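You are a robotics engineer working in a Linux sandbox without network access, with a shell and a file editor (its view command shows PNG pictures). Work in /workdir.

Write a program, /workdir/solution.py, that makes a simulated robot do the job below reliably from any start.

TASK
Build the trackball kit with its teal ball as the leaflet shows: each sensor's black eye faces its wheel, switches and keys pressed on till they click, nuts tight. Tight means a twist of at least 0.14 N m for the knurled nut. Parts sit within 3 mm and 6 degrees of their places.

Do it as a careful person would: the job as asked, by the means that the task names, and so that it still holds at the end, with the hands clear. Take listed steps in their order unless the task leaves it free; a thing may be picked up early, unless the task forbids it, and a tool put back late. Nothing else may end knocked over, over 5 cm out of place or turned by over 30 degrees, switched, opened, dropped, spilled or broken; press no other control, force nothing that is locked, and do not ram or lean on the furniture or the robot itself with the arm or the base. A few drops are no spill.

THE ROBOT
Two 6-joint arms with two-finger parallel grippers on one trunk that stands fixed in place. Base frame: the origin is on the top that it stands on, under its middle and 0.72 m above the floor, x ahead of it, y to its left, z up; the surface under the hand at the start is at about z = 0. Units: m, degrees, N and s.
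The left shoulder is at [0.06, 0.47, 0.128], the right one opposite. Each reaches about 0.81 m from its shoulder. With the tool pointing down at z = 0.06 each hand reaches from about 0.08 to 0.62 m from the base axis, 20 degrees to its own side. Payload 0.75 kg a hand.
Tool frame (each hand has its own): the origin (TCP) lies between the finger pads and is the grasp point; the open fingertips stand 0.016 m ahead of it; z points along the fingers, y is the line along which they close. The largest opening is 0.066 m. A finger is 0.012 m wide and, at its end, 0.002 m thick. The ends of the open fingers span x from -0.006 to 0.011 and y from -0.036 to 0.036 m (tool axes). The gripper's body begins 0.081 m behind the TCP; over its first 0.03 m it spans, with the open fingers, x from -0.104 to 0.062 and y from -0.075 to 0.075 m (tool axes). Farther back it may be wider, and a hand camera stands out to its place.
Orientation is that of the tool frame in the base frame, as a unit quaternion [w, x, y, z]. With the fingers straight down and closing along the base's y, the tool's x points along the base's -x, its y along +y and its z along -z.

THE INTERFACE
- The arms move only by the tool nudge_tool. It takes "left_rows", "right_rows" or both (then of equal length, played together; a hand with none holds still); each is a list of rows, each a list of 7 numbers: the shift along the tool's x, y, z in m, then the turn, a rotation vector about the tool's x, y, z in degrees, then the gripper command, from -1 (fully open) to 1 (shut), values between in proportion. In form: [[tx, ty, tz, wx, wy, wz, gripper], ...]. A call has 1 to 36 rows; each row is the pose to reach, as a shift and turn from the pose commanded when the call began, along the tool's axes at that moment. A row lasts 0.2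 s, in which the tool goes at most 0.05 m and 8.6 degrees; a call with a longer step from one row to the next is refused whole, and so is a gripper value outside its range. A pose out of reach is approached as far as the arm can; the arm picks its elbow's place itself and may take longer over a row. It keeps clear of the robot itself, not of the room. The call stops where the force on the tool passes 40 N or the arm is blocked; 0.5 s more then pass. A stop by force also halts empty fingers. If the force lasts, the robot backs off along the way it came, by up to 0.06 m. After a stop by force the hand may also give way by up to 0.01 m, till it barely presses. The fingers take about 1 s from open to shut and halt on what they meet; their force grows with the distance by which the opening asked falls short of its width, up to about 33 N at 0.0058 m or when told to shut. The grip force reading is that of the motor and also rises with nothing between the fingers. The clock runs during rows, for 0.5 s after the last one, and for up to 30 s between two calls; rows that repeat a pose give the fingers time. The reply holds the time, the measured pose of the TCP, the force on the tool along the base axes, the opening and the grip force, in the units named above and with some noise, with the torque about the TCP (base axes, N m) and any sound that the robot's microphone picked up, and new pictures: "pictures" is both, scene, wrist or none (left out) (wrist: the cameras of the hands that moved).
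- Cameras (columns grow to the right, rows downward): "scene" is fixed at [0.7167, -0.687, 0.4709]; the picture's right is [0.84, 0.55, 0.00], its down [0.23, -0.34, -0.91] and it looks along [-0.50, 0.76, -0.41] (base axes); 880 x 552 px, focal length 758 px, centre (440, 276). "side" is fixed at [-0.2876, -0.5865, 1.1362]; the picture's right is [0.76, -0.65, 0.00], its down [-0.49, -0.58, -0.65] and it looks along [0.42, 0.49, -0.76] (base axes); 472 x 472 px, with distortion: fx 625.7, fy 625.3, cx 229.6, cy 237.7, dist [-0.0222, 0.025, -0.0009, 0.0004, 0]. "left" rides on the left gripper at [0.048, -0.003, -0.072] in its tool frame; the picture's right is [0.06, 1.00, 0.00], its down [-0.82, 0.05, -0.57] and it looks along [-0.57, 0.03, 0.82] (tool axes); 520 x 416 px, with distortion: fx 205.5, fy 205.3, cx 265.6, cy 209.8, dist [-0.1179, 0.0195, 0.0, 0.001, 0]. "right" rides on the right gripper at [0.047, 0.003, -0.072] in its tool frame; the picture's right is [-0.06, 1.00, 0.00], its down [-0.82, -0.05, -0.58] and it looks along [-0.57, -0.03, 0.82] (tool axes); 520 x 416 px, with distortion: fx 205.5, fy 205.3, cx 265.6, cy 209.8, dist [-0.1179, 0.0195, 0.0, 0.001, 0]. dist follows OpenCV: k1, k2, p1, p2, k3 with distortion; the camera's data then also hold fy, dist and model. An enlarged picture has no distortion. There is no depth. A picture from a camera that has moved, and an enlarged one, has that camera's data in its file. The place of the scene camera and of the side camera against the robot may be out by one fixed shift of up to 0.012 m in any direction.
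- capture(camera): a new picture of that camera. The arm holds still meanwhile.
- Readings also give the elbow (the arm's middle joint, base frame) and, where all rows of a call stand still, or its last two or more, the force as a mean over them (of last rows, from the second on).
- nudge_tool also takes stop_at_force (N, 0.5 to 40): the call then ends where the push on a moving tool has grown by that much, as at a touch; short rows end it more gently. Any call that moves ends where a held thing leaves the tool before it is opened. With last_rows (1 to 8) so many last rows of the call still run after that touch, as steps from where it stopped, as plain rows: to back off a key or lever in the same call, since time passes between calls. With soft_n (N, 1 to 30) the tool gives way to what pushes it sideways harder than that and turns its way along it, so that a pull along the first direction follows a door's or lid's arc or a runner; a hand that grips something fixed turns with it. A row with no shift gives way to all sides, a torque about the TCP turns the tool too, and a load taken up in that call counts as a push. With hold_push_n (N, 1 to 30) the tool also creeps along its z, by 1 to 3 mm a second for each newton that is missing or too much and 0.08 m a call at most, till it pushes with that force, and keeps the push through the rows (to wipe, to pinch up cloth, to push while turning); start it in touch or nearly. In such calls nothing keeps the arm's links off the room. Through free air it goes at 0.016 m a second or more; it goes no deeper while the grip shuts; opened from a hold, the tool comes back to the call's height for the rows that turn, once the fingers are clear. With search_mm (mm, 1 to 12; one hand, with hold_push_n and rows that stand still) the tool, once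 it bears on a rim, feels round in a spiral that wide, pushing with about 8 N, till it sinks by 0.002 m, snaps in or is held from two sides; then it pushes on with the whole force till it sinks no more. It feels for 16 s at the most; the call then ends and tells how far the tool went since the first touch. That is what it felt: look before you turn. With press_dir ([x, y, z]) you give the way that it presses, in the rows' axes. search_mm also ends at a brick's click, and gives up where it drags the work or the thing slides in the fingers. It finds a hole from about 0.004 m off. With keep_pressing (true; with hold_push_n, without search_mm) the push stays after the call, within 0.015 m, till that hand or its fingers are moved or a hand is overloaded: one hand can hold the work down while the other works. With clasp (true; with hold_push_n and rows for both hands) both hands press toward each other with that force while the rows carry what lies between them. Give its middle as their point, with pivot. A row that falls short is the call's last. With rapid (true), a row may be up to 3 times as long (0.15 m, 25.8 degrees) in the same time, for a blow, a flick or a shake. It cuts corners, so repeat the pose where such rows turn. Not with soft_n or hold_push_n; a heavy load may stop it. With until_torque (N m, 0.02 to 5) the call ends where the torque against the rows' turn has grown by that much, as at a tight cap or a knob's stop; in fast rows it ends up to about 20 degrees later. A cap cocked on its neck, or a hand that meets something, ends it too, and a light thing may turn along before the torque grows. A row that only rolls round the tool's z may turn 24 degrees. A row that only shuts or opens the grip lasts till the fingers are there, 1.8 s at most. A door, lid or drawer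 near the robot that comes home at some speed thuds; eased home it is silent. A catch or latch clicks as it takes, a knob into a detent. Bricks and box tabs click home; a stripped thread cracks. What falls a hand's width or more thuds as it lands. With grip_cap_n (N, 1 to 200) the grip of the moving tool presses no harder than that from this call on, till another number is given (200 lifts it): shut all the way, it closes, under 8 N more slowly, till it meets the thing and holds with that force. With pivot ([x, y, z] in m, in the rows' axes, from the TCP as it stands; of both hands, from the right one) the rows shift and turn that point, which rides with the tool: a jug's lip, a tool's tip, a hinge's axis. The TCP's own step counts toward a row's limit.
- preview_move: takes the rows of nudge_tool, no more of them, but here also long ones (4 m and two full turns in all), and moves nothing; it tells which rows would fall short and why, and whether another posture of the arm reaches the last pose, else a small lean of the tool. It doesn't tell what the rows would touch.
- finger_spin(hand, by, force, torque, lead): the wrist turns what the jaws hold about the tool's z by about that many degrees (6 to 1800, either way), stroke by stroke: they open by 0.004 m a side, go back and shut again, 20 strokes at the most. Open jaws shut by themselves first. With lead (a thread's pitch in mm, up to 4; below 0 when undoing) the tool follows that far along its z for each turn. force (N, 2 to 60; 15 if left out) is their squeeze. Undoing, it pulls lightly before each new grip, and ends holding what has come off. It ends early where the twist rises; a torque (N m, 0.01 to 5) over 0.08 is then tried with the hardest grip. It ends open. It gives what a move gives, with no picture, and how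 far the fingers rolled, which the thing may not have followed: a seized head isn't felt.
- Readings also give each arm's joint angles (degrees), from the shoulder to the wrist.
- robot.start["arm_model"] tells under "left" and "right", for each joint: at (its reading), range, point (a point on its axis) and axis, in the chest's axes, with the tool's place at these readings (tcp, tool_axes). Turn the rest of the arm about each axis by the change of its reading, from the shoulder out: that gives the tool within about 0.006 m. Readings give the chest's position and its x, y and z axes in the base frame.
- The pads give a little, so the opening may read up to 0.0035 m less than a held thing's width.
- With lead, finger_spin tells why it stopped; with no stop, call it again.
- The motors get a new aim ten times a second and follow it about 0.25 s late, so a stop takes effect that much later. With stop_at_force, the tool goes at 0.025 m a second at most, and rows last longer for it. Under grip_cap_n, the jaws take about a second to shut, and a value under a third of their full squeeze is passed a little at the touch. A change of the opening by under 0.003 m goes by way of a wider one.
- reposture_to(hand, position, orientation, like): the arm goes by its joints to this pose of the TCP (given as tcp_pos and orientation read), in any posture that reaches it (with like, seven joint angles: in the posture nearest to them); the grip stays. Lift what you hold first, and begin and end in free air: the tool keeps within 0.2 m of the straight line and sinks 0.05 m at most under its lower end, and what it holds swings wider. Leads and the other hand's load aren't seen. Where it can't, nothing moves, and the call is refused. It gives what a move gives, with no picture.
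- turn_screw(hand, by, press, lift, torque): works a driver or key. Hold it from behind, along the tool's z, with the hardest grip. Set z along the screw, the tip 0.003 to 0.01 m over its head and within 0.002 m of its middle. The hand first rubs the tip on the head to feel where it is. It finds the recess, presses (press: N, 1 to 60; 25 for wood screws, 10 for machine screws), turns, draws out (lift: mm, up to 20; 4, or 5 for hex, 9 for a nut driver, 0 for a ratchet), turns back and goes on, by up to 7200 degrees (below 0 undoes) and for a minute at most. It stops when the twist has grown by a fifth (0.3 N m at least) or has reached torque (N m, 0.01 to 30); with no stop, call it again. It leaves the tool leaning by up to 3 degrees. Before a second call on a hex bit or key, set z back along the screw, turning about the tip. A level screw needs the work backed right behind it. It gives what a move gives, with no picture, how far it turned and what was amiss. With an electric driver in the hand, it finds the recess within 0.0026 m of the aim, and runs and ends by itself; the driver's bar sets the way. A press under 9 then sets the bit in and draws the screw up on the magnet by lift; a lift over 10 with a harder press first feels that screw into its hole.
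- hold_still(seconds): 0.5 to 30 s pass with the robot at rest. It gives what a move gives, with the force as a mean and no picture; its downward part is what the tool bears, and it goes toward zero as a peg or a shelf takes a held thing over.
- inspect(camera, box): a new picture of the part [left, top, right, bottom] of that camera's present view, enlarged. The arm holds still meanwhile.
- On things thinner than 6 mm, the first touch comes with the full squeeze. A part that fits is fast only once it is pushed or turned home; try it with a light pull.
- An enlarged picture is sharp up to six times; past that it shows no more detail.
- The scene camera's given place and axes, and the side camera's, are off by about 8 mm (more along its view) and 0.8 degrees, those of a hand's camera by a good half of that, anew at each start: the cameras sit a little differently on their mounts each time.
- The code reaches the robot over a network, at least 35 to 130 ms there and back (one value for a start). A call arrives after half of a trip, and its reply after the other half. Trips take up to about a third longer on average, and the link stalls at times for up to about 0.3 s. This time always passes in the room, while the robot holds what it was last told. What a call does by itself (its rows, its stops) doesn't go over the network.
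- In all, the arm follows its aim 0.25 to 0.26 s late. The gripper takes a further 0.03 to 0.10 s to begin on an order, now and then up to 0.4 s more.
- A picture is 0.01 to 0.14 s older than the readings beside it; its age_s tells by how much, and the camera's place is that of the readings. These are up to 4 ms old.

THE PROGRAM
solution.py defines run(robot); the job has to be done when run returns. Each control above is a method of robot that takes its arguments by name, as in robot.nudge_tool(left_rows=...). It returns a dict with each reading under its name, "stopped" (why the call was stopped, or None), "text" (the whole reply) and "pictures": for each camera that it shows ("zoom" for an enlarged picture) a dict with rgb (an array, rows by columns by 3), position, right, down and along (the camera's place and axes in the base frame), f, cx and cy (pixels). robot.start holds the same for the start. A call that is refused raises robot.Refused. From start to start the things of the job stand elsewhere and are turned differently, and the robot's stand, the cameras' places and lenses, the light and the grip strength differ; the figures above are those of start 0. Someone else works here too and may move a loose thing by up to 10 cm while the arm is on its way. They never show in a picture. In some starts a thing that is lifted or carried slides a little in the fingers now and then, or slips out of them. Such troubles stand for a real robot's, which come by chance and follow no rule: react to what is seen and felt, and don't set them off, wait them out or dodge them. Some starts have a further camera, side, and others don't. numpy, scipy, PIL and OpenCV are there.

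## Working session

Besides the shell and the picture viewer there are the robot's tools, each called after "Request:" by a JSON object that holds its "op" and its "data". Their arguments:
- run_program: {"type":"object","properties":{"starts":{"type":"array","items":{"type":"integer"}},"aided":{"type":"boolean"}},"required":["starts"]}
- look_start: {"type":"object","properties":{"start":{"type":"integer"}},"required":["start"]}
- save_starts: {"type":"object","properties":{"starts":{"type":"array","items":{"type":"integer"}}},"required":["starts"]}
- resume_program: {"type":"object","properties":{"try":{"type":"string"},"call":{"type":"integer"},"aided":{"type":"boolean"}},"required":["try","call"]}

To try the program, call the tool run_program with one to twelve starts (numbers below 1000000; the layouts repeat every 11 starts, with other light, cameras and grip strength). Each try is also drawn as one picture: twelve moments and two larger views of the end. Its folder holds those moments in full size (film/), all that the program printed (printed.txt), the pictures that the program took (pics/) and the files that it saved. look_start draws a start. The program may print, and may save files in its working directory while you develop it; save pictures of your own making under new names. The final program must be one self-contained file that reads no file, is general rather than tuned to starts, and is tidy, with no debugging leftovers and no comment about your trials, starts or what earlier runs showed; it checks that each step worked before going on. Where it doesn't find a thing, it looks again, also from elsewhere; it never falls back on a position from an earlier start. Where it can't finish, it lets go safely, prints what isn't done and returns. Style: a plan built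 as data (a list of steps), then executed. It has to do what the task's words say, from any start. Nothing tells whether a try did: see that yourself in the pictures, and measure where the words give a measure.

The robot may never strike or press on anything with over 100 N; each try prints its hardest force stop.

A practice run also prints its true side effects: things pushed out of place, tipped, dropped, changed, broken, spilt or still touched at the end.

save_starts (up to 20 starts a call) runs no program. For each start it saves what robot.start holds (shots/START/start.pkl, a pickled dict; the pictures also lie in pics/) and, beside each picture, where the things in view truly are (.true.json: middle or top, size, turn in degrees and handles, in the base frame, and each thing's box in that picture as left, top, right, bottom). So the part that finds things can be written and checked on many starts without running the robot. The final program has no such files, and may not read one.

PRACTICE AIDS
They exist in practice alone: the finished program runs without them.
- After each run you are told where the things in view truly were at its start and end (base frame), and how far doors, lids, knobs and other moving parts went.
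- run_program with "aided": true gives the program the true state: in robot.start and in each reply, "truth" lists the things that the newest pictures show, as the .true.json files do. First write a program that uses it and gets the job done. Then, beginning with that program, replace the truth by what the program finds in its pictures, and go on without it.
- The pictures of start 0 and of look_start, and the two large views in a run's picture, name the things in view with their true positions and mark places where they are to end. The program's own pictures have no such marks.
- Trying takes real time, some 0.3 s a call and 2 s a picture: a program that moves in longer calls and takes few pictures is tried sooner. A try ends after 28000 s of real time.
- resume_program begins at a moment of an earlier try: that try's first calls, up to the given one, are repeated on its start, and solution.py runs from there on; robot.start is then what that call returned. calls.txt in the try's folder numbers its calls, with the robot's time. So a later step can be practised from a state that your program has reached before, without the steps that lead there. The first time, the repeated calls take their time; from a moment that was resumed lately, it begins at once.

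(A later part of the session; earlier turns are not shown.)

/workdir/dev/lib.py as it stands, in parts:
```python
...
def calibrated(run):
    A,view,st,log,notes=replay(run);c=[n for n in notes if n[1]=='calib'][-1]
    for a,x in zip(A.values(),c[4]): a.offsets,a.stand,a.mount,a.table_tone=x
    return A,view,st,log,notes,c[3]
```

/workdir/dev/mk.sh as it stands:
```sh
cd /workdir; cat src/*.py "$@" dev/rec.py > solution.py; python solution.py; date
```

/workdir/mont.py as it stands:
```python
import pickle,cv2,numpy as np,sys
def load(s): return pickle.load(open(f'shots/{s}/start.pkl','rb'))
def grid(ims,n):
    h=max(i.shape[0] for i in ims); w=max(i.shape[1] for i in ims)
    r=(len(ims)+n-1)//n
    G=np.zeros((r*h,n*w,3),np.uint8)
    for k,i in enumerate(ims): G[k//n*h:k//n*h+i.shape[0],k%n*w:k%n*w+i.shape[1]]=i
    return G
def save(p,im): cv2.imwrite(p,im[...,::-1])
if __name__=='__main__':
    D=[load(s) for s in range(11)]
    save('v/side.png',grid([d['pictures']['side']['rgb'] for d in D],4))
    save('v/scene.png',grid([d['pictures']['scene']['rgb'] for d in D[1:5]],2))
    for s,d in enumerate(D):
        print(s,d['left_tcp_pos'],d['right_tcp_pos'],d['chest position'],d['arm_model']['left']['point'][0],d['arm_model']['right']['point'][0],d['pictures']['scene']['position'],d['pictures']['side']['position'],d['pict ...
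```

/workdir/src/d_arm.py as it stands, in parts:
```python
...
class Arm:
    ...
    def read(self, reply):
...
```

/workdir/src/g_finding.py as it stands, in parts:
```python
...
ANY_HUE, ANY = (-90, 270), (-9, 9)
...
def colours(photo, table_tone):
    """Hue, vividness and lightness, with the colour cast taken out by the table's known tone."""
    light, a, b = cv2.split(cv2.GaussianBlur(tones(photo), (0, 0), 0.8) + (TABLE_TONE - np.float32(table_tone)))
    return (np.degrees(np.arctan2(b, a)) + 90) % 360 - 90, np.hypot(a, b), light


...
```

View /workdir/dev/v/a.png

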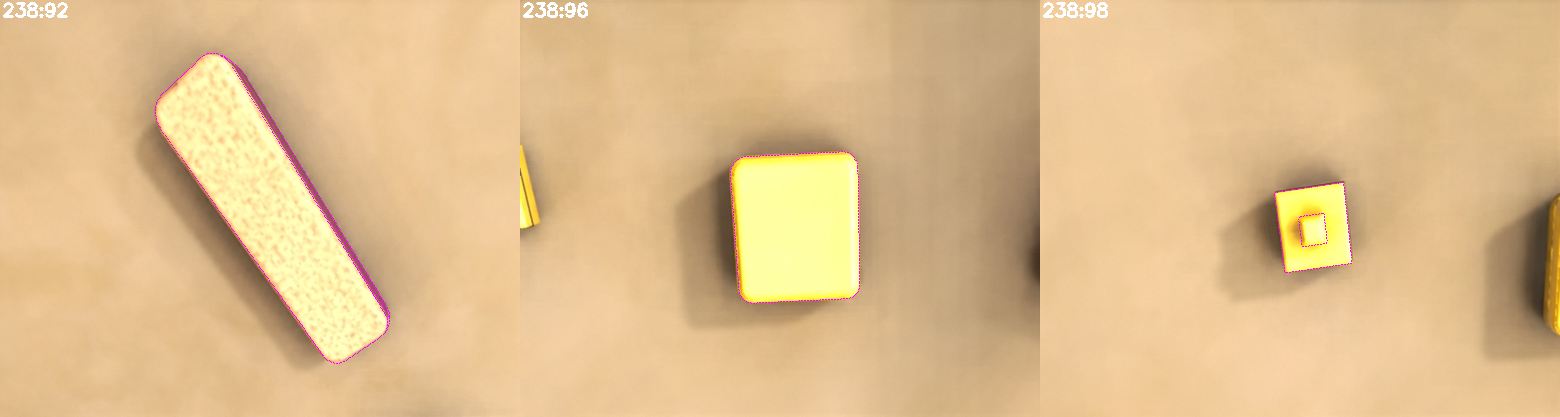

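```bash
cd /workdir/dev && python3 - <<'E'
from lib import *
A,view,st,log,notes,base=calibrated('023_start238')
for c,(u,w) in ((92,(270,200)),(96,(275,230)),(98,(290,255)),(98,(272,228)),(98,(100,200)),(96,(100,100))):
    v=view(c-1);print(c,[np.percentile(x[w-6:w+6,u-6:u+6],[10,90]).round(2) for x in colours(v.photo,tuple(v.arm.table_tone))],v.rgb[w,u],v.arm.table_tone)
E
```

```text
92 [array([ 88.43, 100.19]), array([0.25, 0.29]), array([0.2 , 0.24])] [255 246 177] [5.28 0.15 0.31]
96 [array([100.18, 100.61]), array([0.35, 0.36]), array([0.22, 0.22])] [254 254 161] [5.28 0.15 0.31]
98 [array([96.49, 98.38]), array([0.44, 0.57]), array([0.15, 0.19])] [255 255 141] [5.28 0.15 0.31]
98 [array([ 97.8, 101. ]), array([0.34, 0.46]), array([0.18, 0.22])] [254 255 160] [5.28 0.15 0.31]
98 [array([71.61, 72.53]), array([0.28, 0.28]), array([0.11, 0.12])] [240 204 154] [5.28 0.15 0.31]
96 [array([71.02, 71.97]), array([0.28, 0.3 ]), array([0.07, 0.08])] [230 193 145] [5.28 0.15 0.31]
```

```bash
cd /workdir; ls; ls src dev; wc -l src/*.py; grep -n "PAINTS" -A22 src/g_finding.py | head -80
```

```text
dev
mont.py
old
pics
runs
shots
solution.py
src
start0
truths.py
v
dev:
a2.py
a3.py
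ba0.py
base.pkl
cal0.py
cal1.pkl
cal1.py
cal2.pkl
cal2.py
cl.py
cm.py
col.py
col2.py
e1.py
e10.py
e11.py
e12.py
e2.py
e3.py
e4.py
e5.py
e6.py
e7.py
e8.py
e9.py
ed.py
exp0.py
eye.py
fitbase.py
fitfingers.py
fitparts.py
fk.py
g1.py
g2.py
g3.py
kin.py
ld.py
lens.py
lg.py
lib.py
m5.py
mem.log
mem.sh
mk.sh
nuts.py
p23.py
pl.py
pm.py
pv.py
r1.py
r2.py
rec.py
sc.pkl
sc.py
sc2.py
smoke.py
sp.py
ss.py
ss2.py
sv.py
sv2.py
t1.py
t2.py
t3.py
t4.py
t5.py
t6.py
t7.py
tones.pkl
v
why.py
zs.py

src:
a_geometry.py
b_kit.py
c_vision.py
d_arm.py
e_calibration.py
f_parts.py
g_finding.py
h_scout.py
i_routes.py
j_builder.py
  207 src/a_geometry.py
   99 src/b_kit.py
  216 src/c_vision.py
  234 src/d_arm.py
   58 src/e_calibration.py
  100 src/f_parts.py
  189 src/g_finding.py
  196 src/h_scout.py
  125 src/i_routes.py
  380 src/j_builder.py
 1804 total
7:PAINTS = {  # ranges of hue, of vividness, and of lightness against the table; gloss makes a paint pale
8-    "red": [((0, 46), (0.38, 9), ANY), ((-15, 30), (0.22, 9), (0.1, 9))],
9-    "orange": [((50, 70), (0.62, 9), ANY), ((70, 84), (0.5, 9), (0, 9))],
10-    "yellow": [((73, 100), (0.5, 9), ANY), ((84, 100), (0.3, 9), (0.25, 9))],
11-    "green": [((120, 191), (0.17, 9), ANY)],
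12-    "teal": [((185, 217), (0.25, 9), ANY)],
13-    "blue": [((212, 255), (0.25, 9), ANY)],
14-    "cork": [((52, 69), (0.34, 0.66), (-0.2, 9))],
15-    "tan": [((52, 88), (0.18, 0.7), ANY)],
16-    "wood": [((30, 72), (0.2, 0.7), ANY)],
17-    "walnut": [((-90, 65), ANY, (-9, 0.1)), (ANY_HUE, (0, 0.25), ANY)],
18-    "steel": [(ANY_HUE, (0, 0.33), ANY)],
19-    "black": [(ANY_HUE, (0, 0.25), (-9, -0.3))],
20-    "white": [(ANY_HUE, (0, 0.25), (-0.3, 9))],
21-}
22-SHARPNESS = {"faint": 0.016, "busy": 0.025, "sharp": 0.036}
23:FLAT_PAINTS = ("slate", "wood", "walnut")  # of broad faces that other things may lie on
24-
25-
26-@dataclass(eq=False)
27-class Thing:
28-    kind: Kind
29-    pose: np.ndarray
30-    likeness: float = 0.0  # by edges and paints
31-    quality: float = 0.0  # by edges alone
32-
33-    @property
34-    def shape(self):
35-        return self.kind.shape.at(self.pose)
36-
37-    @property
38-    def middle(self):
39-        return carry(self.pose, self.kind.middle)
40-
41-
42-def disc(radius):
43-    return cv2.getStructuringElement(cv2.MORPH_ELLIPSE, (2 * radius + 1, 2 * radius + 1))
44-
45-
--
60:                   for ranges in PAINTS[paint]], axis=0)
61-
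62-
63-def paint_agreement(view, shape, blockers):
64-    """The share of the shape's paints that the picture has in the right places."""
65-    outline = view.project(shape.corners())
66-    pixels = np.stack(np.meshgrid(*np.linspace(outline.min(0), outline.max(0), 40).T), -1).reshape(-1, 2)
67-    pixels = pixels[view.shows(pixels)]
68-    _, which = (shape + blockers + view.fingers).first_hit(view.eye, view.rays(pixels))
69-    shares, weights = [0.9], [0.01]
70:    for paint in {solid[3] for solid in shape.solids} & set(PAINTS):
71-        own = np.isin(which, [k for k, solid in enumerate(shape.solids) if solid[3] == paint])
72-        if own.any():
73-            shares.append(paint_mask(view, paint)[tuple(np.int32(pixels[own]).T[::-1])].mean())
74-            weights.append(np.sqrt(own.sum()))
75-    return float(np.average(shares, weights=weights))
76-
77-
78-def judge(view, kind, fit, blockers, odds=1.0):
79-    agreement = paint_agreement(view, kind.shape.at(fit.pose), blockers) if fit.samples > 30 else 0.0
80-    return Thing(kind, fit.pose, odds * fit.all_round * agreement, fit.quality)
81-
82-
83-def level_under(spot, shape):
84-    """The height of the broad face, or else of the table, that lies under a spot."""
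85:    return max([0.0] + [corners[:, 2].max() for corners, normals, limits, paint in shape.solids if paint in FLAT_PAINTS
86-                        and (normals @ np.r_[spot[:2], corners[:, 2].mean()] < limits).all()])
87-
88-
89-def recognise(view, kind, spot, reach, blockers):
90-    """The thing that lies within reach of the spot in the way that edges and paints speak for most."""
91-    scale = view.focal / length(spot - view.eye)
92-    cell = int(np.clip(kind.radius * scale / 20, 3, 8))
93-    level, things = level_under(spot, blockers), []
94-    for rest in kind.rests:
95-        period = 360 / kind.fold if abs(rest[2, 2]) > 0.999 else 360
96-        guesses = []
97-        for yaw in np.arange(0, period, min(10, period / 3)):
98-            pose = shift(z=level) @ spin(z=yaw) @ rest
99-            middle = carry(pose, kind.middle)
```

```bash
cd /workdir; python3 - <<'E'
p='src/g_finding.py'
s=open(p).read()
s=s.replace('''PAINTS = {  # ranges''','''GLARE = ((84, 125), (0.12, 0.75), (0.1, 9))  # warm paints in the sun, where red and green run into the camera's limit
PAINTS = {  # ranges''')
s=s.replace('''((70, 84), (0.5, 9), (0, 9))],''','''((70, 84), (0.5, 9), (0, 9)), GLARE],''')
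s=s.replace('''((84, 100), (0.3, 9), (0.25, 9))],''','''GLARE],''')
s=s.replace('''"tan": [((52, 88), (0.18, 0.7), ANY)],''','''"tan": [((52, 88), (0.18, 0.7), ANY), GLARE],''')
s=s.replace('''"wood": [((30, 72), (0.2, 0.7), ANY)],''','''"wood": [((30, 72), (0.2, 0.7), ANY), GLARE],''')
open(p,'w').write(s)
E
sh dev/mk.sh; cat src/a_geometry.py src/b_kit.py
```

```text
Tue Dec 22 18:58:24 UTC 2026
import copy
import functools
import itertools
from dataclasses import dataclass, field

import cv2
import numpy as np
from scipy.spatial import ConvexHull
from scipy.spatial.transform import Rotation


# ---------------------------------------------------------------- rigid motions

def rotation(vector):
    return cv2.Rodrigues(np.asarray(vector, float))[0]


def rotvec(matrix):
    return Rotation.from_matrix(matrix[:3, :3]).as_rotvec()


def frame(turn=None, origin=(0, 0, 0)):
    pose = np.eye(4)
    if turn is not None:
        pose[:3, :3] = turn[:3, :3]
    pose[:3, 3] = origin
    return pose


def shift(x=0.0, y=0.0, z=0.0):
    return frame(origin=(x, y, z))


def spin(x=0.0, y=0.0, z=0.0):
    """A turn given as a rotation vector in degrees."""
    return frame(rotation(np.radians([x, y, z])))


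def inverse(pose):
    return frame(pose[:3, :3].T, -pose[:3, :3].T @ pose[:3, 3])


def carry(pose, points):
    return np.asarray(points, float) @ pose[:3, :3].T + pose[:3, 3]


def displaced(pose, twist):
    """The pose shifted by twist[:3] and turned about its own origin by twist[3:]."""
    return frame(rotation(twist[3:]) @ pose[:3, :3], pose[:3, 3] + twist[:3])


def twist_between(start, end):
    return np.r_[end[:3, 3] - start[:3, 3], rotvec(end[:3, :3] @ start[:3, :3].T)]


def unit(vectors):
    vectors = np.asarray(vectors, float)
    return vectors / np.maximum(np.linalg.norm(vectors, axis=-1, keepdims=True), 1e-12)


def length(vector):
    return float(np.linalg.norm(vector))


def heading(pose):
    return float(np.degrees(np.arctan2(pose[1, 0], pose[0, 0])))


def levelled(pose):
    return shift(*pose[:2, 3]) @ spin(z=heading(pose))


def spread(x, y, z, about_x, about_y, about_z):
    """Standard deviations of a pose, from millimetres and degrees."""
    return np.r_[x, y, z, np.radians([about_x, about_y, about_z])]


# ---------------------------------------------------------------- solid shapes

class Shape:
    """Convex solids, which hide and collide, and edges, which show in pictures.

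    An edge is a row of its two ends and the normals of its two faces, a flag
    for rounded surfaces (these show only as an outline) and a weight.
    """

    def __init__(self, edges=(), solids=()):
        self.edges = np.array(edges, float).reshape(-1, 14)
        self.solids = list(solids)

    def __add__(self, other):
        return Shape(np.vstack([self.edges, other.edges]), self.solids + other.solids)

    def at(self, pose):
        turn, edges = pose[:3, :3], self.edges
        moved = np.hstack([carry(pose, edges[:, 0:3]), carry(pose, edges[:, 3:6]),
                           edges[:, 6:9] @ turn.T, edges[:, 9:12] @ turn.T, edges[:, 12:]])
        solids = []
        for corners, normals, limits, paint in self.solids:
            turned = normals @ turn.T
            solids.append((carry(pose, corners), turned, limits + turned @ pose[:3, 3], paint))
        return Shape(moved, solids)

    def only_solids(self):
        return Shape((), self.solids)

    def only_edges(self):
        return Shape(self.edges)

    def corners(self):
        return np.vstack([solid[0] for solid in self.solids])

    def first_hit(self, eye, rays):
        """For unit rays from the eye: the distance to the nearest solid, and its index."""
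        nearest, which = np.full(len(rays), np.inf), np.full(len(rays), -1)
        for index, (corners, normals, limits, _) in enumerate(self.solids):
            middle = corners.mean(0)
            towards = middle - eye
            radius2 = ((corners - middle) ** 2).sum(1).max()
            near = np.flatnonzero(towards @ towards - (rays @ towards) ** 2 < radius2)
            if not len(near):
                continue
            slope = rays[near] @ normals.T
            slope[np.abs(slope) < 1e-9] = 1e-9
            reach = (limits - 0.03 - normals @ eye) / slope
            enter = np.where(slope < 0, reach, 0).max(1)
            leave = np.where(slope > 0, reach, np.inf).min(1)
            hit = (enter < leave) & (enter < nearest[near])
            nearest[near[hit]], which[near[hit]] = enter[hit], index
        return nearest, which


def join(shapes):
    return sum(shapes, Shape())


def rectangle(width, depth, radius=0.0):
    signs = ((1, 1), (-1, 1), (-1, -1), (1, -1))
    arc = np.linspace(0, np.pi / 2, 5) if radius else [0.0]
    return np.array([[sx * (width / 2 - radius) + radius * np.cos(a + k * np.pi / 2),
                      sy * (depth / 2 - radius) + radius * np.sin(a + k * np.pi / 2)]
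                     for k, (sx, sy) in enumerate(signs) for a in arc])


def span(left, right, near, far):
    return np.array([[right, far], [left, far], [left, near], [right, near]])


def teeth(tip, root, count):
    angles = np.arange(2 * count) * np.pi / count
    return np.c_[np.cos(angles), np.sin(angles)] * np.tile([tip, root], count)[:, None]


def circle(radius, sides=24):
    angles = np.arange(sides) * 2 * np.pi / sides
    return radius * (1 + (np.pi / sides) ** 2 / 3) * np.c_[np.cos(angles), np.sin(angles)]


def prism(outline, bottom, top, paint, upper=None, weights=(0.4, 1.0, 1.0)):
    """A convex outline drawn up along z; weights are for foot, side and top edges."""
    count = len(outline)
    low = np.c_[outline, np.full(count, bottom)]
    high = np.c_[outline if upper is None else upper, np.full(count, top)]
    after = (np.arange(count) + 1) % count
    sides = unit(np.cross(low[after] - low, high - low))
    up, edges = np.array([0.0, 0.0, 1.0]), []
    for i, j in enumerate(after):
        rounded = count > 8
        edges += [[*low[i], *low[j], *sides[i], *-up, 0, weights[0]],
                  [*low[j], *high[j], *sides[i], *sides[j], rounded, weights[1]],
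                  [*high[i], *high[j], *sides[i], *up, 0, weights[2]]]
    limits = np.r_[(sides * low).sum(1), top, -bottom]
    solid = (np.vstack([low, high]), np.vstack([sides, up, -up]), limits, paint)
    return Shape([edge for edge in edges if edge[13] > 0], [solid])


def box(width, depth, bottom, top, paint, **options):
    return prism(rectangle(width, depth), bottom, top, paint, **options)


def rod(radius, bottom, top, paint, **options):
    return prism(circle(radius), bottom, top, paint, **options)


def rim(outline, height, weight=1.0, facing=1):
    """An edge drawn on a level face, such as that of an opening."""
    points = np.c_[outline, np.full(len(outline), height)]
    return Shape([[*a, *b, 0, 0, facing, 0, 0, facing, 0, weight]
                  for a, b in zip(points, np.roll(points, -1, 0))])


def hoop(inner, outer, bottom, top, paint, sides=16):
    """The solids of a ring, without edges."""
    a, b = circle(inner, sides), circle(outer, sides)
    return join(prism(np.array([a[i - 1], b[i - 1], b[i], a[i]]), bottom, top, paint).only_solids()
                for i in range(sides))


def globe(radius, paint, count=600):
    heights, angles = np.linspace(-1, 1, count), np.arange(count) * np.pi * (3 - 5 ** 0.5)
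    points = radius * np.c_[np.sqrt(1 - heights ** 2)[:, None] * np.c_[np.cos(angles), np.sin(angles)], heights]
    hull = ConvexHull(points)
    normals, limits = hull.equations[:, :3], -hull.equations[:, 3]
    edges = [[*points[np.delete(corners, k)].ravel(), *normals[face], *normals[other], 1, 1]
             for face, corners in enumerate(hull.simplices)
             for k, other in enumerate(hull.neighbors[face]) if face < other]
    return Shape(edges, [(points, normals, limits, paint)])


# ---------------------------------------------------------------- the kit and the robot's body
# The kit's frame lies on the table midway between the posts; its y points away from the wrist rest.

BASE_TOP, AXLE, BOARD_SEAT, PLATE_SEAT = 15.5, 35.5, 20.5, 47.5
KEY_ROW, KEY_SPACING, POST_SPACING, REST_ROW = -76.0, 28.0, 57.0, -121.1
ALONG_X = spin(y=90)
ROLLER_LINES = (shift(y=24.5), spin(z=-90) @ shift(y=-24.5))
IDLER_LINE = spin(z=45) @ shift(y=-24.5)
ALL_EDGES = (1.0, 1.0, 1.0)


def pair(shape, x, y=0.0):
    return shape.at(shift(-x, y)) + shape.at(shift(x, y))


def forks(*places):
    """Forks along x, for an axle through the origin."""
    root, tip = span(-1.45, 1.45, 2.3, 6), span(-1.45, 1.45, 4.15, 6)
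    prong = (prism(root, -2, 1.2, "blue", weights=(0, 0.7, 0))
             + prism(root, 1.2, 4.5, "blue", upper=tip, weights=(0, 1, 1)))
    fork = box(2.9, 12, -20, -2, "blue", weights=(0.3, 1, 0)) + prong + prong.at(spin(z=180))
    return join(fork.at(shift(x)) for x in places)


def switch_shape(paint):
    return box(14, 14, 0, 13.3, paint) + box(4.9, 4.9, 13.3, 20.8, paint, weights=(0.3, 0.5, 0.5))


def cap_shape(paint):
    return prism(rectangle(26, 26, 2.6), 0, 14.3, paint, upper=rectangle(25.5, 25.5, 2.6))


ROLLER_FORKS, IDLER_FORKS = forks(-9.8, 9.8, 23.5), forks(-9.8, 9.8)
SLOT = box(9.8, 24.8, 0, 13.3, "blue")
POST = (rod(6.9, BASE_TOP, PLATE_SEAT, "steel", weights=(0.2, 0.5, 1))
        + rod(2.45, PLATE_SEAT, 71, "steel", weights=(0, 1, 0)))
PEG = rod(4.9, BASE_TOP, BOARD_SEAT, "blue") + rod(2, BOARD_SEAT, 27.5, "blue", weights=(0, 0.5, 0))
BASE = (prism(rectangle(149.5, 196, 13) + [0, -46.5], 1.5, BASE_TOP, "slate", weights=(0.2, 0.2, 0.5))
        + join((ROLLER_FORKS.at(shift(z=AXLE)) + SLOT.at(shift(42, 0, BASE_TOP))).at(line)
               for line in ROLLER_LINES)
        + IDLER_FORKS.at(IDLER_LINE @ shift(z=AXLE))
        + pair(box(16, 24, BASE_TOP, BOARD_SEAT, "blue"), KEY_SPACING, KEY_ROW)
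        + pair(PEG, 50, KEY_ROW) + pair(POST, POST_SPACING)
        + pair(rod(2.75, BASE_TOP, 24.5, "steel", weights=(0, 0.5, 0)), 40, REST_ROW))

SENSOR = (box(3, 18, 0, 29, "green", weights=(0.7, 1, 1))
          + prism(span(-7.45, -1.5, -4.95, 4.95), 14.8, 24.7, "black", weights=ALL_EDGES)
          + prism(span(1.5, 7.45, -4.95, 4.95), 14.8, 24.7, "white", weights=ALL_EDGES))
ROLLER = (rod(6, -7.5, 7.5, "black", weights=ALL_EDGES) + rod(2, -13.5, 28, "steel", weights=(1, 1, 0))
          + rod(11, 28, 32, "white", weights=ALL_EDGES)).at(ALONG_X)
IDLER = (rod(6, -7.5, 7.5, "red", weights=ALL_EDGES)
         + rod(2, -13.5, 13.5, "steel", weights=ALL_EDGES)).at(ALONG_X)
BOARD = (prism(rectangle(112, 34, 2), 0, 1.6, "green", weights=(0.2, 0.2, 1))
         + pair(box(20.5, 20.5, 1.6, 7, "black") + rim(rectangle(17.3, 17.3), 7, 0.3), KEY_SPACING)
         + pair(rim(circle(2.45), 1.6), 50)
         + prism(span(-5.95, 5.95, 2, 16), 1.6, 14.6, "steel")
         + prism(span(-5, 5, -12, -3), 1.6, 3.1, "black"))
PLATE = (prism(rectangle(142, 94, 8), 0, 10, "walnut").only_edges()
         + join(prism(outline, 0, 10, "walnut").only_solids().at(spin(z=turn)) for turn in (0, 180)
                for outline in (rectangle(43, 94, 8) + [49.5, 0], span(-36, 36, 28, 47),
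                                np.array([[28, 28], [12, 28], [28, 12]]),
                                np.array([[-28, 28], [-28, 12], [-12, 28]])))
         + hoop(26.7, 29.6, 0, 15, "brass") + rod(29.9, 10, 15, "brass").only_edges()
         + rim(circle(26.7, 48), 15) + pair(rim(circle(3), 10), POST_SPACING))
RING = (hoop(30.8, 36.9, 0, 8.6, "orange", sides=24)
        + join(rim(circle(30.8, 48), height, weight) + rim(teeth(38, 37, 24), height, weight)
               for height, weight in ((0, 0.3), (8.6, 1))))
NUT = (rod(10.3, 3, 15, "steel", weights=(0.3, 0.3, 0)) + rod(7, 0, 3, "steel").only_solids()
       + rim(circle(2.9), 15, 2.5) + rim(teeth(10.6, 9.63, 16), 15)
       + rim(circle(2.9), 0, 2.5, -1) + rim(teeth(10.6, 9.63, 16), 3, 1, -1) + rim(circle(7), 0, 0.5, -1))
REST = (prism(rectangle(120, 37.6, 7.6), 0, 15, "walnut", weights=(0.4, 1, 0.4))
        + prism(rectangle(118.8, 36.55, 7.5), 15, 22.1, "tan", weights=(0, 1, 1)))
BALL = globe(26, "teal")
RACK_AXLE = 32.0
RACK = (prism(span(-30, 109, -59.7, 59.7), 0, 12, "wood")
        + join(shape.at(shift(0, y, RACK_AXLE))
               for shape, y in ((ROLLER_FORKS, -40), (ROLLER_FORKS, 0), (IDLER_FORKS, 40)))
        + join(SLOT.at(shift(84, y, 12)) for y in (-28, 28)))

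FINGERTIP = 16.0  # how far the fingers reach ahead of the TCP
PAD = 3.0  # the middle of their tips, along the tool's x
TIPS = np.array([PAD, 0, FINGERTIP])


def finger_shape(width):
    """Both fingers at an opening, in the tool's frame; only their ends have edges."""
    def section(sign, back, front, inner, outer):
        return span(back, front, *sorted([sign * (width / 2 + inner), sign * (width / 2 + outer)]))

    shape = Shape()
    for sign in (1, -1):
        tip, waist = section(sign, -1.5, 8.5, -0.07, 1.43), section(sign, -12.34, 14.35, 2.96, 15.06)
        shape += prism(waist, -14, FINGERTIP, "finger", upper=tip, weights=(0, 1, 2))
        shape += (prism(section(sign, -24, 21, 5.5, 29), -44, -14, "finger", upper=waist)
                  + prism(section(sign, -27, 31, 6, 31), -64, -44, "finger")
                  + prism(section(sign, -17, 22, 8, 31), -81, -64, "finger")).only_solids()
    return shape
```

```bash
cd /workdir; cat src/c_vision.py src/d_arm.py
```

```text
# ---------------------------------------------------------------- fitting shapes to pictures

EDGE_CONTRAST = 0.06  # the step in tone at which an edge counts as half clear


class Photo:
    """Pixels; what is worked out from them is kept for the latest few photos only."""

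    def __init__(self, rgb):
        self.rgb = rgb


@functools.lru_cache(maxsize=3)
def tones(photo):
    """Lightness and two colour differences, on a logarithmic scale."""
    logs = np.log(cv2.GaussianBlur(photo.rgb.astype(np.float32), (0, 0), 0.8) + 25)
    return cv2.transform(logs, np.float32([[0.33, 0.34, 0.33], [1.0, -1.0, 0.0], [0.5, 0.5, -1.0]]))


class View:
    """An undistorted picture from a hand, with the arm's state when it was taken.

    The camera and the fingers are given in the frame that shapes are fitted in.
    """

    def __init__(self, picture, arm):
        self.arm, self.angles, self.width = arm, arm.angles, arm.width
        self.photo = Photo(picture["rgb"])
        self.focal = picture["f"]
        self.centre = np.array([picture["cx"], picture["cy"]]) - 0.5
        self.size = np.array(self.photo.rgb.shape[1::-1])
        self.camera, self.fingers = arm.mount, Shape()

    def placed(self, camera, fingers=Shape()):
        other = copy.copy(self)
        other.camera, other.fingers = camera, fingers
        return other

    @property
    def eye(self):
        return self.camera[:3, 3]

    def project(self, points):
        local = carry(inverse(self.camera), points)
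        return local[..., :2] / np.maximum(local[..., 2:], 1.0) * self.focal + self.centre

    def rays(self, pixels):
        flat = (np.asarray(pixels, float) - self.centre) / self.focal
        return unit(np.concatenate([flat, np.ones_like(flat[..., :1])], -1)) @ self.camera[:3, :3].T

    def on_level(self, pixels, height):
        rays = self.rays(pixels)
        return self.eye + rays * (height - self.eye[2]) / np.minimum(rays[..., 2:], -0.02)

    def shows(self, pixels, margin=3):
        return ((pixels > margin) & (pixels < self.size - 1 - margin)).all(-1)


def pick_pixels(image, pixels):
    grid = np.float32(pixels).reshape(len(pixels), -1, 2)
    values = cv2.remap(image, grid, None, cv2.INTER_LINEAR, borderMode=cv2.BORDER_REPLICATE)
    return values.reshape(pixels.shape[:-1] + image.shape[2:])


def edge_samples(view, shape, blockers, most=900):
    """Points on the edges in sight: place, pixel, normal in the picture and weight."""
    edges = shape.edges
    towards = unit(view.eye - (edges[:, 0:3] + edges[:, 3:6]) / 2)
    front1, front2 = (towards * edges[:, 6:9]).sum(1), (towards * edges[:, 9:12]).sum(1)
    outline = (front1 > 0) != (front2 > 0)
    crease = (np.minimum(front1, front2) > 0.06) & (edges[:, 12] == 0)
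    edges = edges[outline | crease]
    spans = np.linalg.norm(view.project(edges[:, 0:3]) - view.project(edges[:, 3:6]), axis=1)
    ends = np.cumsum(np.minimum(spans, 1500))
    if not len(ends):
        return np.zeros((0, 3)), np.zeros((0, 2)), np.zeros((0, 2)), np.zeros(0)
    marks = np.arange(0.7, ends[-1], np.clip(ends[-1] / most, 1.5, 4.0))
    index = np.searchsorted(ends, marks)
    part = ((ends[index] - marks) / np.minimum(spans, 1500)[index])[:, None]
    edges = edges[index]
    points = edges[:, 0:3] * part + edges[:, 3:6] * (1 - part)
    keep = np.flatnonzero(view.shows(view.project(points)))
    distance = np.linalg.norm(points[keep] - view.eye, axis=1)
    nearest, _ = (shape + blockers + view.fingers).first_hit(view.eye, unit(points[keep] - view.eye))
    keep = keep[nearest > distance - 0.5]
    keep = keep[::len(keep) // (2 * most) + 1]
    points, edges = points[keep], edges[keep]
    pixels = view.project(points)
    along = unit(view.project(points + 0.1 * unit(edges[:, 3:6] - edges[:, 0:3])) - pixels)
    return points, pixels, along[:, ::-1] * [1, -1], edges[:, 13]


def edge_profiles(view, pixels, normals, reach):
    """Along each normal: where the picture has a sharp edge lying the right way, and how clear."""
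    steps = np.arange(-reach - 2, reach + 3)
    line = pixels[:, None] + normals[:, None] * steps[None, :, None]
    aside = normals[:, None, ::-1] * [1, -1]
    left, right = (pick_pixels(tones(view.photo), line + sign * aside) for sign in (1, -1))
    middle = (left + right) / 2
    across = np.linalg.norm(middle[:, 2:] - middle[:, :-2], axis=2)
    along = np.linalg.norm(left - right, axis=2)[:, 2:-2]
    before, here, after = across[:, :-2], across[:, 1:-1], across[:, 2:]
    peak = (here > before) & (here >= after)
    clear = here ** 2 / (here ** 2 + EDGE_CONTRAST ** 2 + (2.5 * along) ** 2)
    between = 0.5 * (after - before) / np.maximum(2 * here - before - after, 1e-6)
    return steps[2:-2] + np.where(peak, between, 0), np.where(peak, clear, 0), here


def match_edges(places, clear, contrast, expected, sigma):
    """The likely offset of each sample's edge near the expected one, and the trust in it."""
    near = clear * np.exp(-0.5 * ((places - expected[:, None]) / sigma) ** 2)
    favour = near * np.sqrt(contrast) + 1e-12
    return (favour * places).sum(1) / favour.sum(1), near.max(1)


def pixel_rates(view, points, normals, origin):
    """How each sample moves along its normal with a twist of the shape about origin."""
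    local = carry(inverse(view.camera), points)
    depth = local[:, 2:]
    rate = np.c_[normals, -(normals * local[:, :2]).sum(1, keepdims=True) / depth]
    rate = view.focal / depth * rate @ view.camera[:3, :3].T
    return np.c_[rate, np.cross(points - origin, rate)]


def weaker_half(pixels, weights, trust):
    """The mean trust over the worse half of the directions round the middle of the samples."""
    offsets = pixels - (pixels.min(0) + pixels.max(0)) / 2
    across, down = np.linalg.solve(np.linalg.cholesky(np.cov(offsets.T) + np.eye(2)), offsets.T)
    sector = np.int32(np.floor(np.arctan2(down, across) * 4 / np.pi)) % 8
    means = (np.bincount(sector, weights * trust, 8) + 0.3) / (np.bincount(sector, weights, 8) + 1)
    return float(np.sort(means)[:4].mean())


@dataclass
class Fit:
    pose: np.ndarray
    quality: float = 0.0  # the share of the edges that the pictures bear out
    all_round: float = 0.0  # the same for the shape's worse sides
    samples: int = 0
    information: np.ndarray = field(default_factory=lambda: np.zeros((6, 6)))


def refine(sights, pose, deviation, prior=None, blurs=(6, 3, 1.6, 1.1)):
    """Draw a shape's edges onto those in the pictures, keeping near the prior pose.

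    Each sight is a view, the shape to fit in it and the solids that may hide it.
    """
    prior = pose if prior is None else prior
    stiffness = np.diag(deviation ** -2.0)
    fit = Fit(pose)
    for sigma in blurs:
        rows = []
        for view, shape, blockers in sights:
            points, pixels, normals, weights = edge_samples(view, shape.at(pose), blockers)
            if len(points) > 8:
                rows.append((pixel_rates(view, points, normals, pose[:3, 3]), pixels, weights,
                             *edge_profiles(view, pixels, normals, int(3 * sigma + 3))))
        if not rows:
            return Fit(pose)
        rates, pixels, weights, places, clear, contrast = (np.concatenate(part) for part in zip(*rows))
        worth = weights * min(1.0, 60 / len(weights)) / max(0.8, sigma / 2) ** 2
        offset, step = twist_between(prior, pose), np.zeros(6)
        for _ in range(8):
            found, trust = match_edges(places, clear, contrast, rates @ step, sigma)
            weighted = rates.T * (worth * trust)
            information = weighted @ rates
            step = np.linalg.solve(information + stiffness, weighted @ found - stiffness @ offset)
        pose = displaced(pose, step)
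        _, trust = match_edges(places, clear, contrast, rates @ step, max(sigma, 1.6))
        fit = Fit(pose, trust @ weights / weights.sum(), weaker_half(pixels, weights, trust), len(weights), information)
    return fit


@functools.lru_cache(maxsize=2)
def edge_maps(photo, cell):
    """Coarse maps of edge clearness, one for each of eight directions."""
    gx = cv2.Sobel(tones(photo), cv2.CV_32F, 1, 0, scale=0.25)
    gy = cv2.Sobel(tones(photo), cv2.CV_32F, 0, 1, scale=0.25)
    xx, xy, yy = (gx * gx).sum(2), (gx * gy).sum(2), (gy * gy).sum(2)
    window, maps = np.ones((cell | 1, cell | 1), np.uint8), []
    for angle in np.arange(8) * np.pi / 8:
        c, s = np.float32(np.cos(angle)), np.float32(np.sin(angle))
        across = c * c * xx + 2 * c * s * xy + s * s * yy
        clear = across / (across + 4 * (xx + yy - across) + (1.5 * EDGE_CONTRAST) ** 2)
        maps.append(cv2.GaussianBlur(cv2.dilate(clear, window)[::cell, ::cell], (0, 0), 0.7))
    return np.array(maps) - 0.5 * np.mean(maps, axis=0)


def slide(view, shape, pose, reach, blockers=Shape(), cell=4, level=True):
    """Shift the shape across the picture, by up to reach pixels, to where its edges match best."""
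    points, pixels, normals, weights = edge_samples(view, shape.at(pose), blockers, most=200)
    if len(points) < 10:
        return -1.0, pose
    span = int(reach / cell) + 1
    maps = np.pad(edge_maps(view.photo, cell), ((0, 0), (span, span + 1), (span, span + 1)))
    direction = np.round(np.arctan2(normals[:, 1], normals[:, 0]) * 8 / np.pi).astype(int) % 8
    score = np.zeros((2 * span + 1, 2 * span + 1), np.float32)
    for (u, v), k, weight in zip(np.round(pixels / cell).astype(int), direction, weights):
        score += np.float32(weight) * maps[k, v:v + 2 * span + 1, u:u + 2 * span + 1]
    row, column = np.unravel_index(score.argmax(), score.shape)
    middle = points.mean(0)
    target = view.project(middle) + cell * np.array([column - span, row - span])
    if level:
        moved = view.on_level(target, middle[2])
    else:
        moved = view.eye + view.rays(target) * length(middle - view.eye)
    return float(score.max() / weights.sum()), shift(*(moved - middle)) @ pose


def track(view, shape, pose, deviation, blockers=Shape(), level=True):
    """Fit a shape that is expected within a few deviations of the pose."""
    reach = min(2.5 * deviation[0] * view.focal / length(pose[:3, 3] - view.eye), 160)
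    turned = [displaced(pose, np.r_[0, 0, 0, 0, 0, turn * deviation[5]]) for turn in (-1.5, 0, 1.5)]
    guesses = [pose] + [slide(view, shape, guess, reach, blockers, level=level)[1] for guess in turned]
    return max((refine([(view, shape, blockers)], guess, deviation, prior=pose) for guess in guesses),
               key=lambda fit: fit.quality)


# ---------------------------------------------------------------- the arms

DOWN = spin(y=180)
JOINTS = [0, 1, 3, 4, 5, 6]
BIG_JOINTS = np.array([1, 1, 1, 0, 0, 0])
FULL_OPENING = 66.0
FRICTION = np.radians([0.28, 0.5, 0.38, 0.15, 0.1, 0.35])  # lag of each joint behind its aim
SAG = np.radians([0, 0.21, 0.17, 0.1, 0.1, 0]) / 100  # under the arm's weight, for a millimetre of lever
STIFFNESS = 1000 * np.array([43.0, 265, 227, 10, 37, 10])  # N mm for a radian


class Setback(Exception):
    """Something went wrong that another attempt may mend."""


def camera_pose(picture):
    axes = np.array([picture["right"], picture["down"], picture["along"]]).T
    return frame(Rotation.from_matrix(axes).as_matrix(), 1000 * np.asarray(picture["position"]))


class Linkage:
    """Kinematics of one arm: waist, shoulder, elbow and a wrist of roll, pitch and roll."""

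    def __init__(self, start, side):
        model = start["arm_model"][side]
        points = 1000 * np.array(model["point"])[JOINTS]
        mirror = -model["axis"][0][2]
        self.signs = np.array([mirror, 1, 1, mirror, 1, mirror])
        self.limits = np.radians(model["range"])[JOINTS]
        self.shoulder = points[1] + np.round(1000 * np.array(start["chest position"]))
        self.upper, self.fore = length(points[2] - points[1]), length(points[4] - points[2])
        self.hand = length(1000 * np.array(model["tcp"]) - points[4])
        outward, _, upward = carry(spin(z=mirror * model["at"][0]), points[2] - points[1])
        self.crook = np.arctan2(outward, upward) - np.radians(model["at"][1])

    def pose(self, angles):
        waist, shoulder, elbow, twist, pitch, roll = np.degrees(angles)
        lean = angles[1] + self.crook
        return (shift(*self.shoulder) @ spin(z=-waist)
                @ shift(self.upper * np.sin(lean), 0, self.upper * np.cos(lean))
                @ spin(y=shoulder + elbow) @ shift(z=self.fore)
                @ spin(z=-twist) @ spin(y=pitch) @ spin(z=-roll) @ shift(z=self.hand))

    def rates(self, angles):
        """The tool's twist for a turn of each joint."""
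        here = self.pose(angles)
        return np.array([twist_between(here, self.pose(angles + 1e-4 * one)) for one in np.eye(6)]).T / 1e-4

    def sag(self, angles):
        return SAG * self.rates(angles)[2]

    def solve(self, poses):
        """Joint angles, elbow up, for one tool pose or a stack of them."""
        x, y, z = np.moveaxis(poses[..., :3, 3] - self.hand * poses[..., :3, 2] - self.shoulder, -1, 0)
        bearing, radius = np.arctan2(y, x), np.hypot(x, y)
        bend = np.arccos(np.clip((radius ** 2 + z ** 2 - self.upper ** 2 - self.fore ** 2)
                                 / (2 * self.upper * self.fore), -1, 1))
        lean = np.arctan2(radius, z) - np.arctan2(self.fore * np.sin(bend), self.upper + self.fore * np.cos(bend))
        forearm = Rotation.from_euler("ZY", np.stack([bearing, lean + bend], -1)).as_matrix()
        wrist = np.swapaxes(forearm, -1, -2) @ poses[..., :3, :3]
        return np.stack([-bearing, lean - self.crook, bend + self.crook,
                         -np.arctan2(wrist[..., 1, 2], wrist[..., 0, 2]),
                         np.arccos(np.clip(wrist[..., 2, 2], -1, 1)),
                         -np.arctan2(wrist[..., 2, 1], -wrist[..., 2, 0])], -1)

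    def leeway(self, angles):
        """Degrees left before a joint's limit, the straight wrist or, counting half, the stretched elbow."""
        low = np.maximum(self.limits[:, 0], np.radians([-180, -180, 22, -180, 8, -180]))
        high = np.minimum(self.limits[:, 1], np.radians([180, 180, 160, 180, 180, 180]))
        return np.degrees(np.minimum((angles - low) * [1, 1, 0.5, 1, 1, 1], high - angles).min(-1))

    def between(self, start, end, parts):
        """Tool poses on the way: straight, but bowed round the shoulder, and turned by the joints."""
        first, last = self.solve(start), self.solve(end)
        nearest = min(300.0, *(length((pose[:3, 3] - self.shoulder)[:2]) for pose in (start, end)))
        poses = []
        for part in parts:
            place = (1 - part) * start[:3, 3] + part * end[:3, 3] - self.shoulder
            place[:2] *= max(1.0, nearest / length(place[:2]))
            jointwise = self.pose((1 - part) * first + part * last)
            straight = frame(jointwise, place + self.shoulder)
            poses.append(straight if self.leeway(self.solve(straight)) > -2 else jointwise)
        return np.array(poses)


class Arm:
    """One arm, moved by true poses: the offsets, sag and friction of its joints are allowed for."""

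    def __init__(self, robot, side):
        self.robot, self.side, self.sign = robot, side, 1 if side == "left" else -1
        self.links = Linkage(robot.start, side)
        self.offsets = np.zeros(6)  # true joint angles less the readings
        self.stand = np.zeros(3)  # the shoulder's true place less its given one
        self.friction = FRICTION.copy()
        self.grip = -1.0
        self.heard = ""
        self.read(robot.start)
        self.lead = self.links.sag(self.angles)  # the motors' aims less the readings
        self.lens = robot.start["pictures"][side]
        self.mount = inverse(self.pose) @ camera_pose(self.lens)
        self.table_tone = None

    def read(self, reply):
        self.reply = reply
        self.heard += reply.get("heard") or ""
        w, x, y, z = reply[self.side + "_orientation"]
        self.angles = self.links.solve(frame(Rotation.from_quat([x, y, z, w]).as_matrix(),
                                             1000 * np.array(reply[self.side + "_tcp_pos"])))
        self.width = 1000 * reply[self.side + "_gripper_width"]
        return reply

    def pose_at(self, angles):
        return shift(*self.stand) @ self.links.pose(angles + self.offsets)

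    @property
    def pose(self):
        return self.pose_at(self.angles)

    def angles_for(self, poses):
        return self.links.solve(shift(*-self.stand) @ poses) - self.offsets

    def leeway(self, poses):
        return self.links.leeway(self.angles_for(poses))

    def send(self, aims, **options):
        """Play joint aims as rows; what the joints fail to follow is kept as their lead."""
        start, steps = inverse(self.links.pose(self.angles + self.lead)), []
        for first, second in itertools.pairwise((self.angles + self.lead, *aims)):
            stride = twist_between(self.links.pose(first), self.links.pose(second))
            count = int(max(length(stride[:3]) / 44, np.degrees(length(stride[3:])) / 7.6)) + 1
            steps += [start @ self.links.pose(aim) for aim in np.linspace(first, second, count + 1)[1:]]
        return self.play([np.r_[step[:3, 3] / 1000, np.degrees(rotvec(step))] for step in steps], aims[-1], **options)

    def play(self, rows, last_aim, **options):
        rows = [np.r_[row, self.grip].tolist() for row in rows]
        self.read(self.robot.nudge_tool(**{self.side + "_rows": rows}, **options))
        self.lead = np.zeros(6) if self.reply["stopped"] else last_aim - self.angles
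        return self.reply

    def roll(self, turn, pace=23.0, **options):
        """Turn the last joint alone, clockwise as seen from behind the hand."""
        rows = [(0, 0, 0, 0, 0, part) for part in np.linspace(0, turn, int(abs(turn) / pace) + 2)[1:]]
        return self.play(rows, self.angles + self.lead - np.radians([0, 0, 0, 0, 0, turn]), **options)

    def inch(self):
        """Roll on by a few degrees; give the twist that the wrist then works against."""
        self.play([(0, 0, 0, 0, 0, 3)] * 4, self.angles + self.lead - np.radians([0, 0, 0, 0, 0, 3]))
        return -np.dot(self.reply[self.side + "_ft_torque"], self.pose[:3, 2])

    def drive(self, poses, rest=False, push=0.0, free=True):
        """Lead the tool through poses, a row apart, pressing down with push newtons.

        With rest the motors end unstrained, so that the arm does not creep on.
        In free air, what the joints miss corrects the estimate of their friction.
        """
        goals = self.angles_for(np.asarray(poses))
        sense = np.clip((goals - np.vstack([[self.angles] * 3, goals])[:-3]) / np.radians(0.07), -1, 1)
        aims = goals + self.friction * sense
        if push:
            aims -= push * self.links.rates(self.angles)[2] / STIFFNESS
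        if rest:
            aims = np.vstack([aims, aims[-1], goals[-1]])
        aims += [self.links.sag(aim) for aim in aims]
        for part in np.array_split(aims, len(aims) // 31 + 1):
            if self.send(part)["stopped"]:
                raise Setback(self.reply["stopped"])
        if free:
            miss = np.clip(goals[-1] - self.angles, -0.01, 0.01) * (np.abs(sense[-1]) == 1)
            self.friction = np.clip(self.friction + 0.2 * miss * sense[-1], 0.3 * FRICTION, FRICTION + 0.004)
            self.lead = self.lead - 0.35 * miss

    def move(self, *targets, pace=26.0):
        """Go through the target poses, easing in and out, and come to rest."""
        poses = []
        for start, end in itertools.pairwise((self.pose, *targets)):
            sample = self.links.between(start, end, np.linspace(0, 1, 9))
            steps = np.array([twist_between(a, b) for a, b in itertools.pairwise(sample)])
            travel, turning = (8 * np.linalg.norm(part, axis=1).max() for part in np.hsplit(steps, 2))
            rows = max(travel / pace, np.degrees(turning) / 5.2)
            parts = np.linspace(0, 1, int(rows) + 3 * (rows > 0.01))[1:]
            poses += list(self.links.between(start, end, parts - 0.07 * np.sin(2 * np.pi * parts)))
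        if poses:
            self.drive(poses, rest=True)

    def steer(self, target, drop, point, **options):
        """Sink by drop, with the wrist alone keeping a point of the tool over its place in target."""
        here = self.pose
        target = shift(z=here[2, 3] - drop - target[2, 3]) @ target
        pivot = carry(target, point)
        planned, present = (carry(pose, [0, 0, -self.links.hand]) for pose in (target, here))
        swing = frame(rotation(np.cross(unit(planned - pivot), unit(present - [0, 0, drop] - pivot))))
        self.drive([shift(*pivot) @ swing @ shift(*-pivot) @ target], **options)
        return here[2, 3] - self.pose[2, 3]

    def lower(self, target, point=TIPS):
        """Come straight down onto a pose in free air, in ever shorter steps."""
        for count in range(16):
            *aside, height = carry(self.pose, point) - carry(target, point)
            if height < 0.7 and length(aside) < 0.6 + 0.1 * count:
                break
            self.steer(target, min(height, max(2.5, 0.45 * height), 10) * (height >= 0.7), point)

    def relax(self, keep=-0.3):
        """Take the strain off the motors, but for a share of the joints' friction."""
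        sag = self.links.sag(self.angles)
        self.send([self.angles + sag + keep * np.clip(self.lead - sag, -self.friction, self.friction) * BIG_JOINTS])

    def set_opening(self, width, **options):
        self.grip = 1 - 2 * np.clip(width / FULL_OPENING, 0, 1)
        self.send([self.angles + self.lead], **options)

    def framed(self, view):
        """The view with its camera and the fingers where the present calibration puts them."""
        tool = self.pose_at(view.angles)
        return view.placed(tool @ self.mount, finger_shape(view.width).only_solids().at(tool))

    def snap(self, box):
        reply = self.robot.inspect(camera=self.side, box=[int(edge) for edge in box])
        self.heard += reply.get("heard") or ""
        return self.framed(View(reply["pictures"]["zoom"], self))

    def look(self, point, radius):
        """An enlarged picture of the space within radius of a point."""
        x, y, depth = carry(inverse(self.pose @ self.mount), point)
        flat = (np.array([x, y]) + radius * np.array([[-1.25, 0], [0, -1], [1.25, 0], [0, 1]])) / depth
        squared = np.minimum((flat ** 2).sum(1, keepdims=True), 3.0)
        k1, k2 = self.lens["dist"][:2]
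        pixels = flat * (1 + k1 * squared + k2 * squared ** 2) * self.lens["f"] + [self.lens["cx"], self.lens["cy"]]
        whole = np.array(self.lens["rgb"].shape[1::-1])
        half = whole / 2 * np.clip((np.ptp(pixels, axis=0) / whole).max(), 1 / 6, 1)
        middle = np.clip(pixels.mean(0), half, whole - half)
        return self.snap(np.r_[middle - half, middle + half])
```

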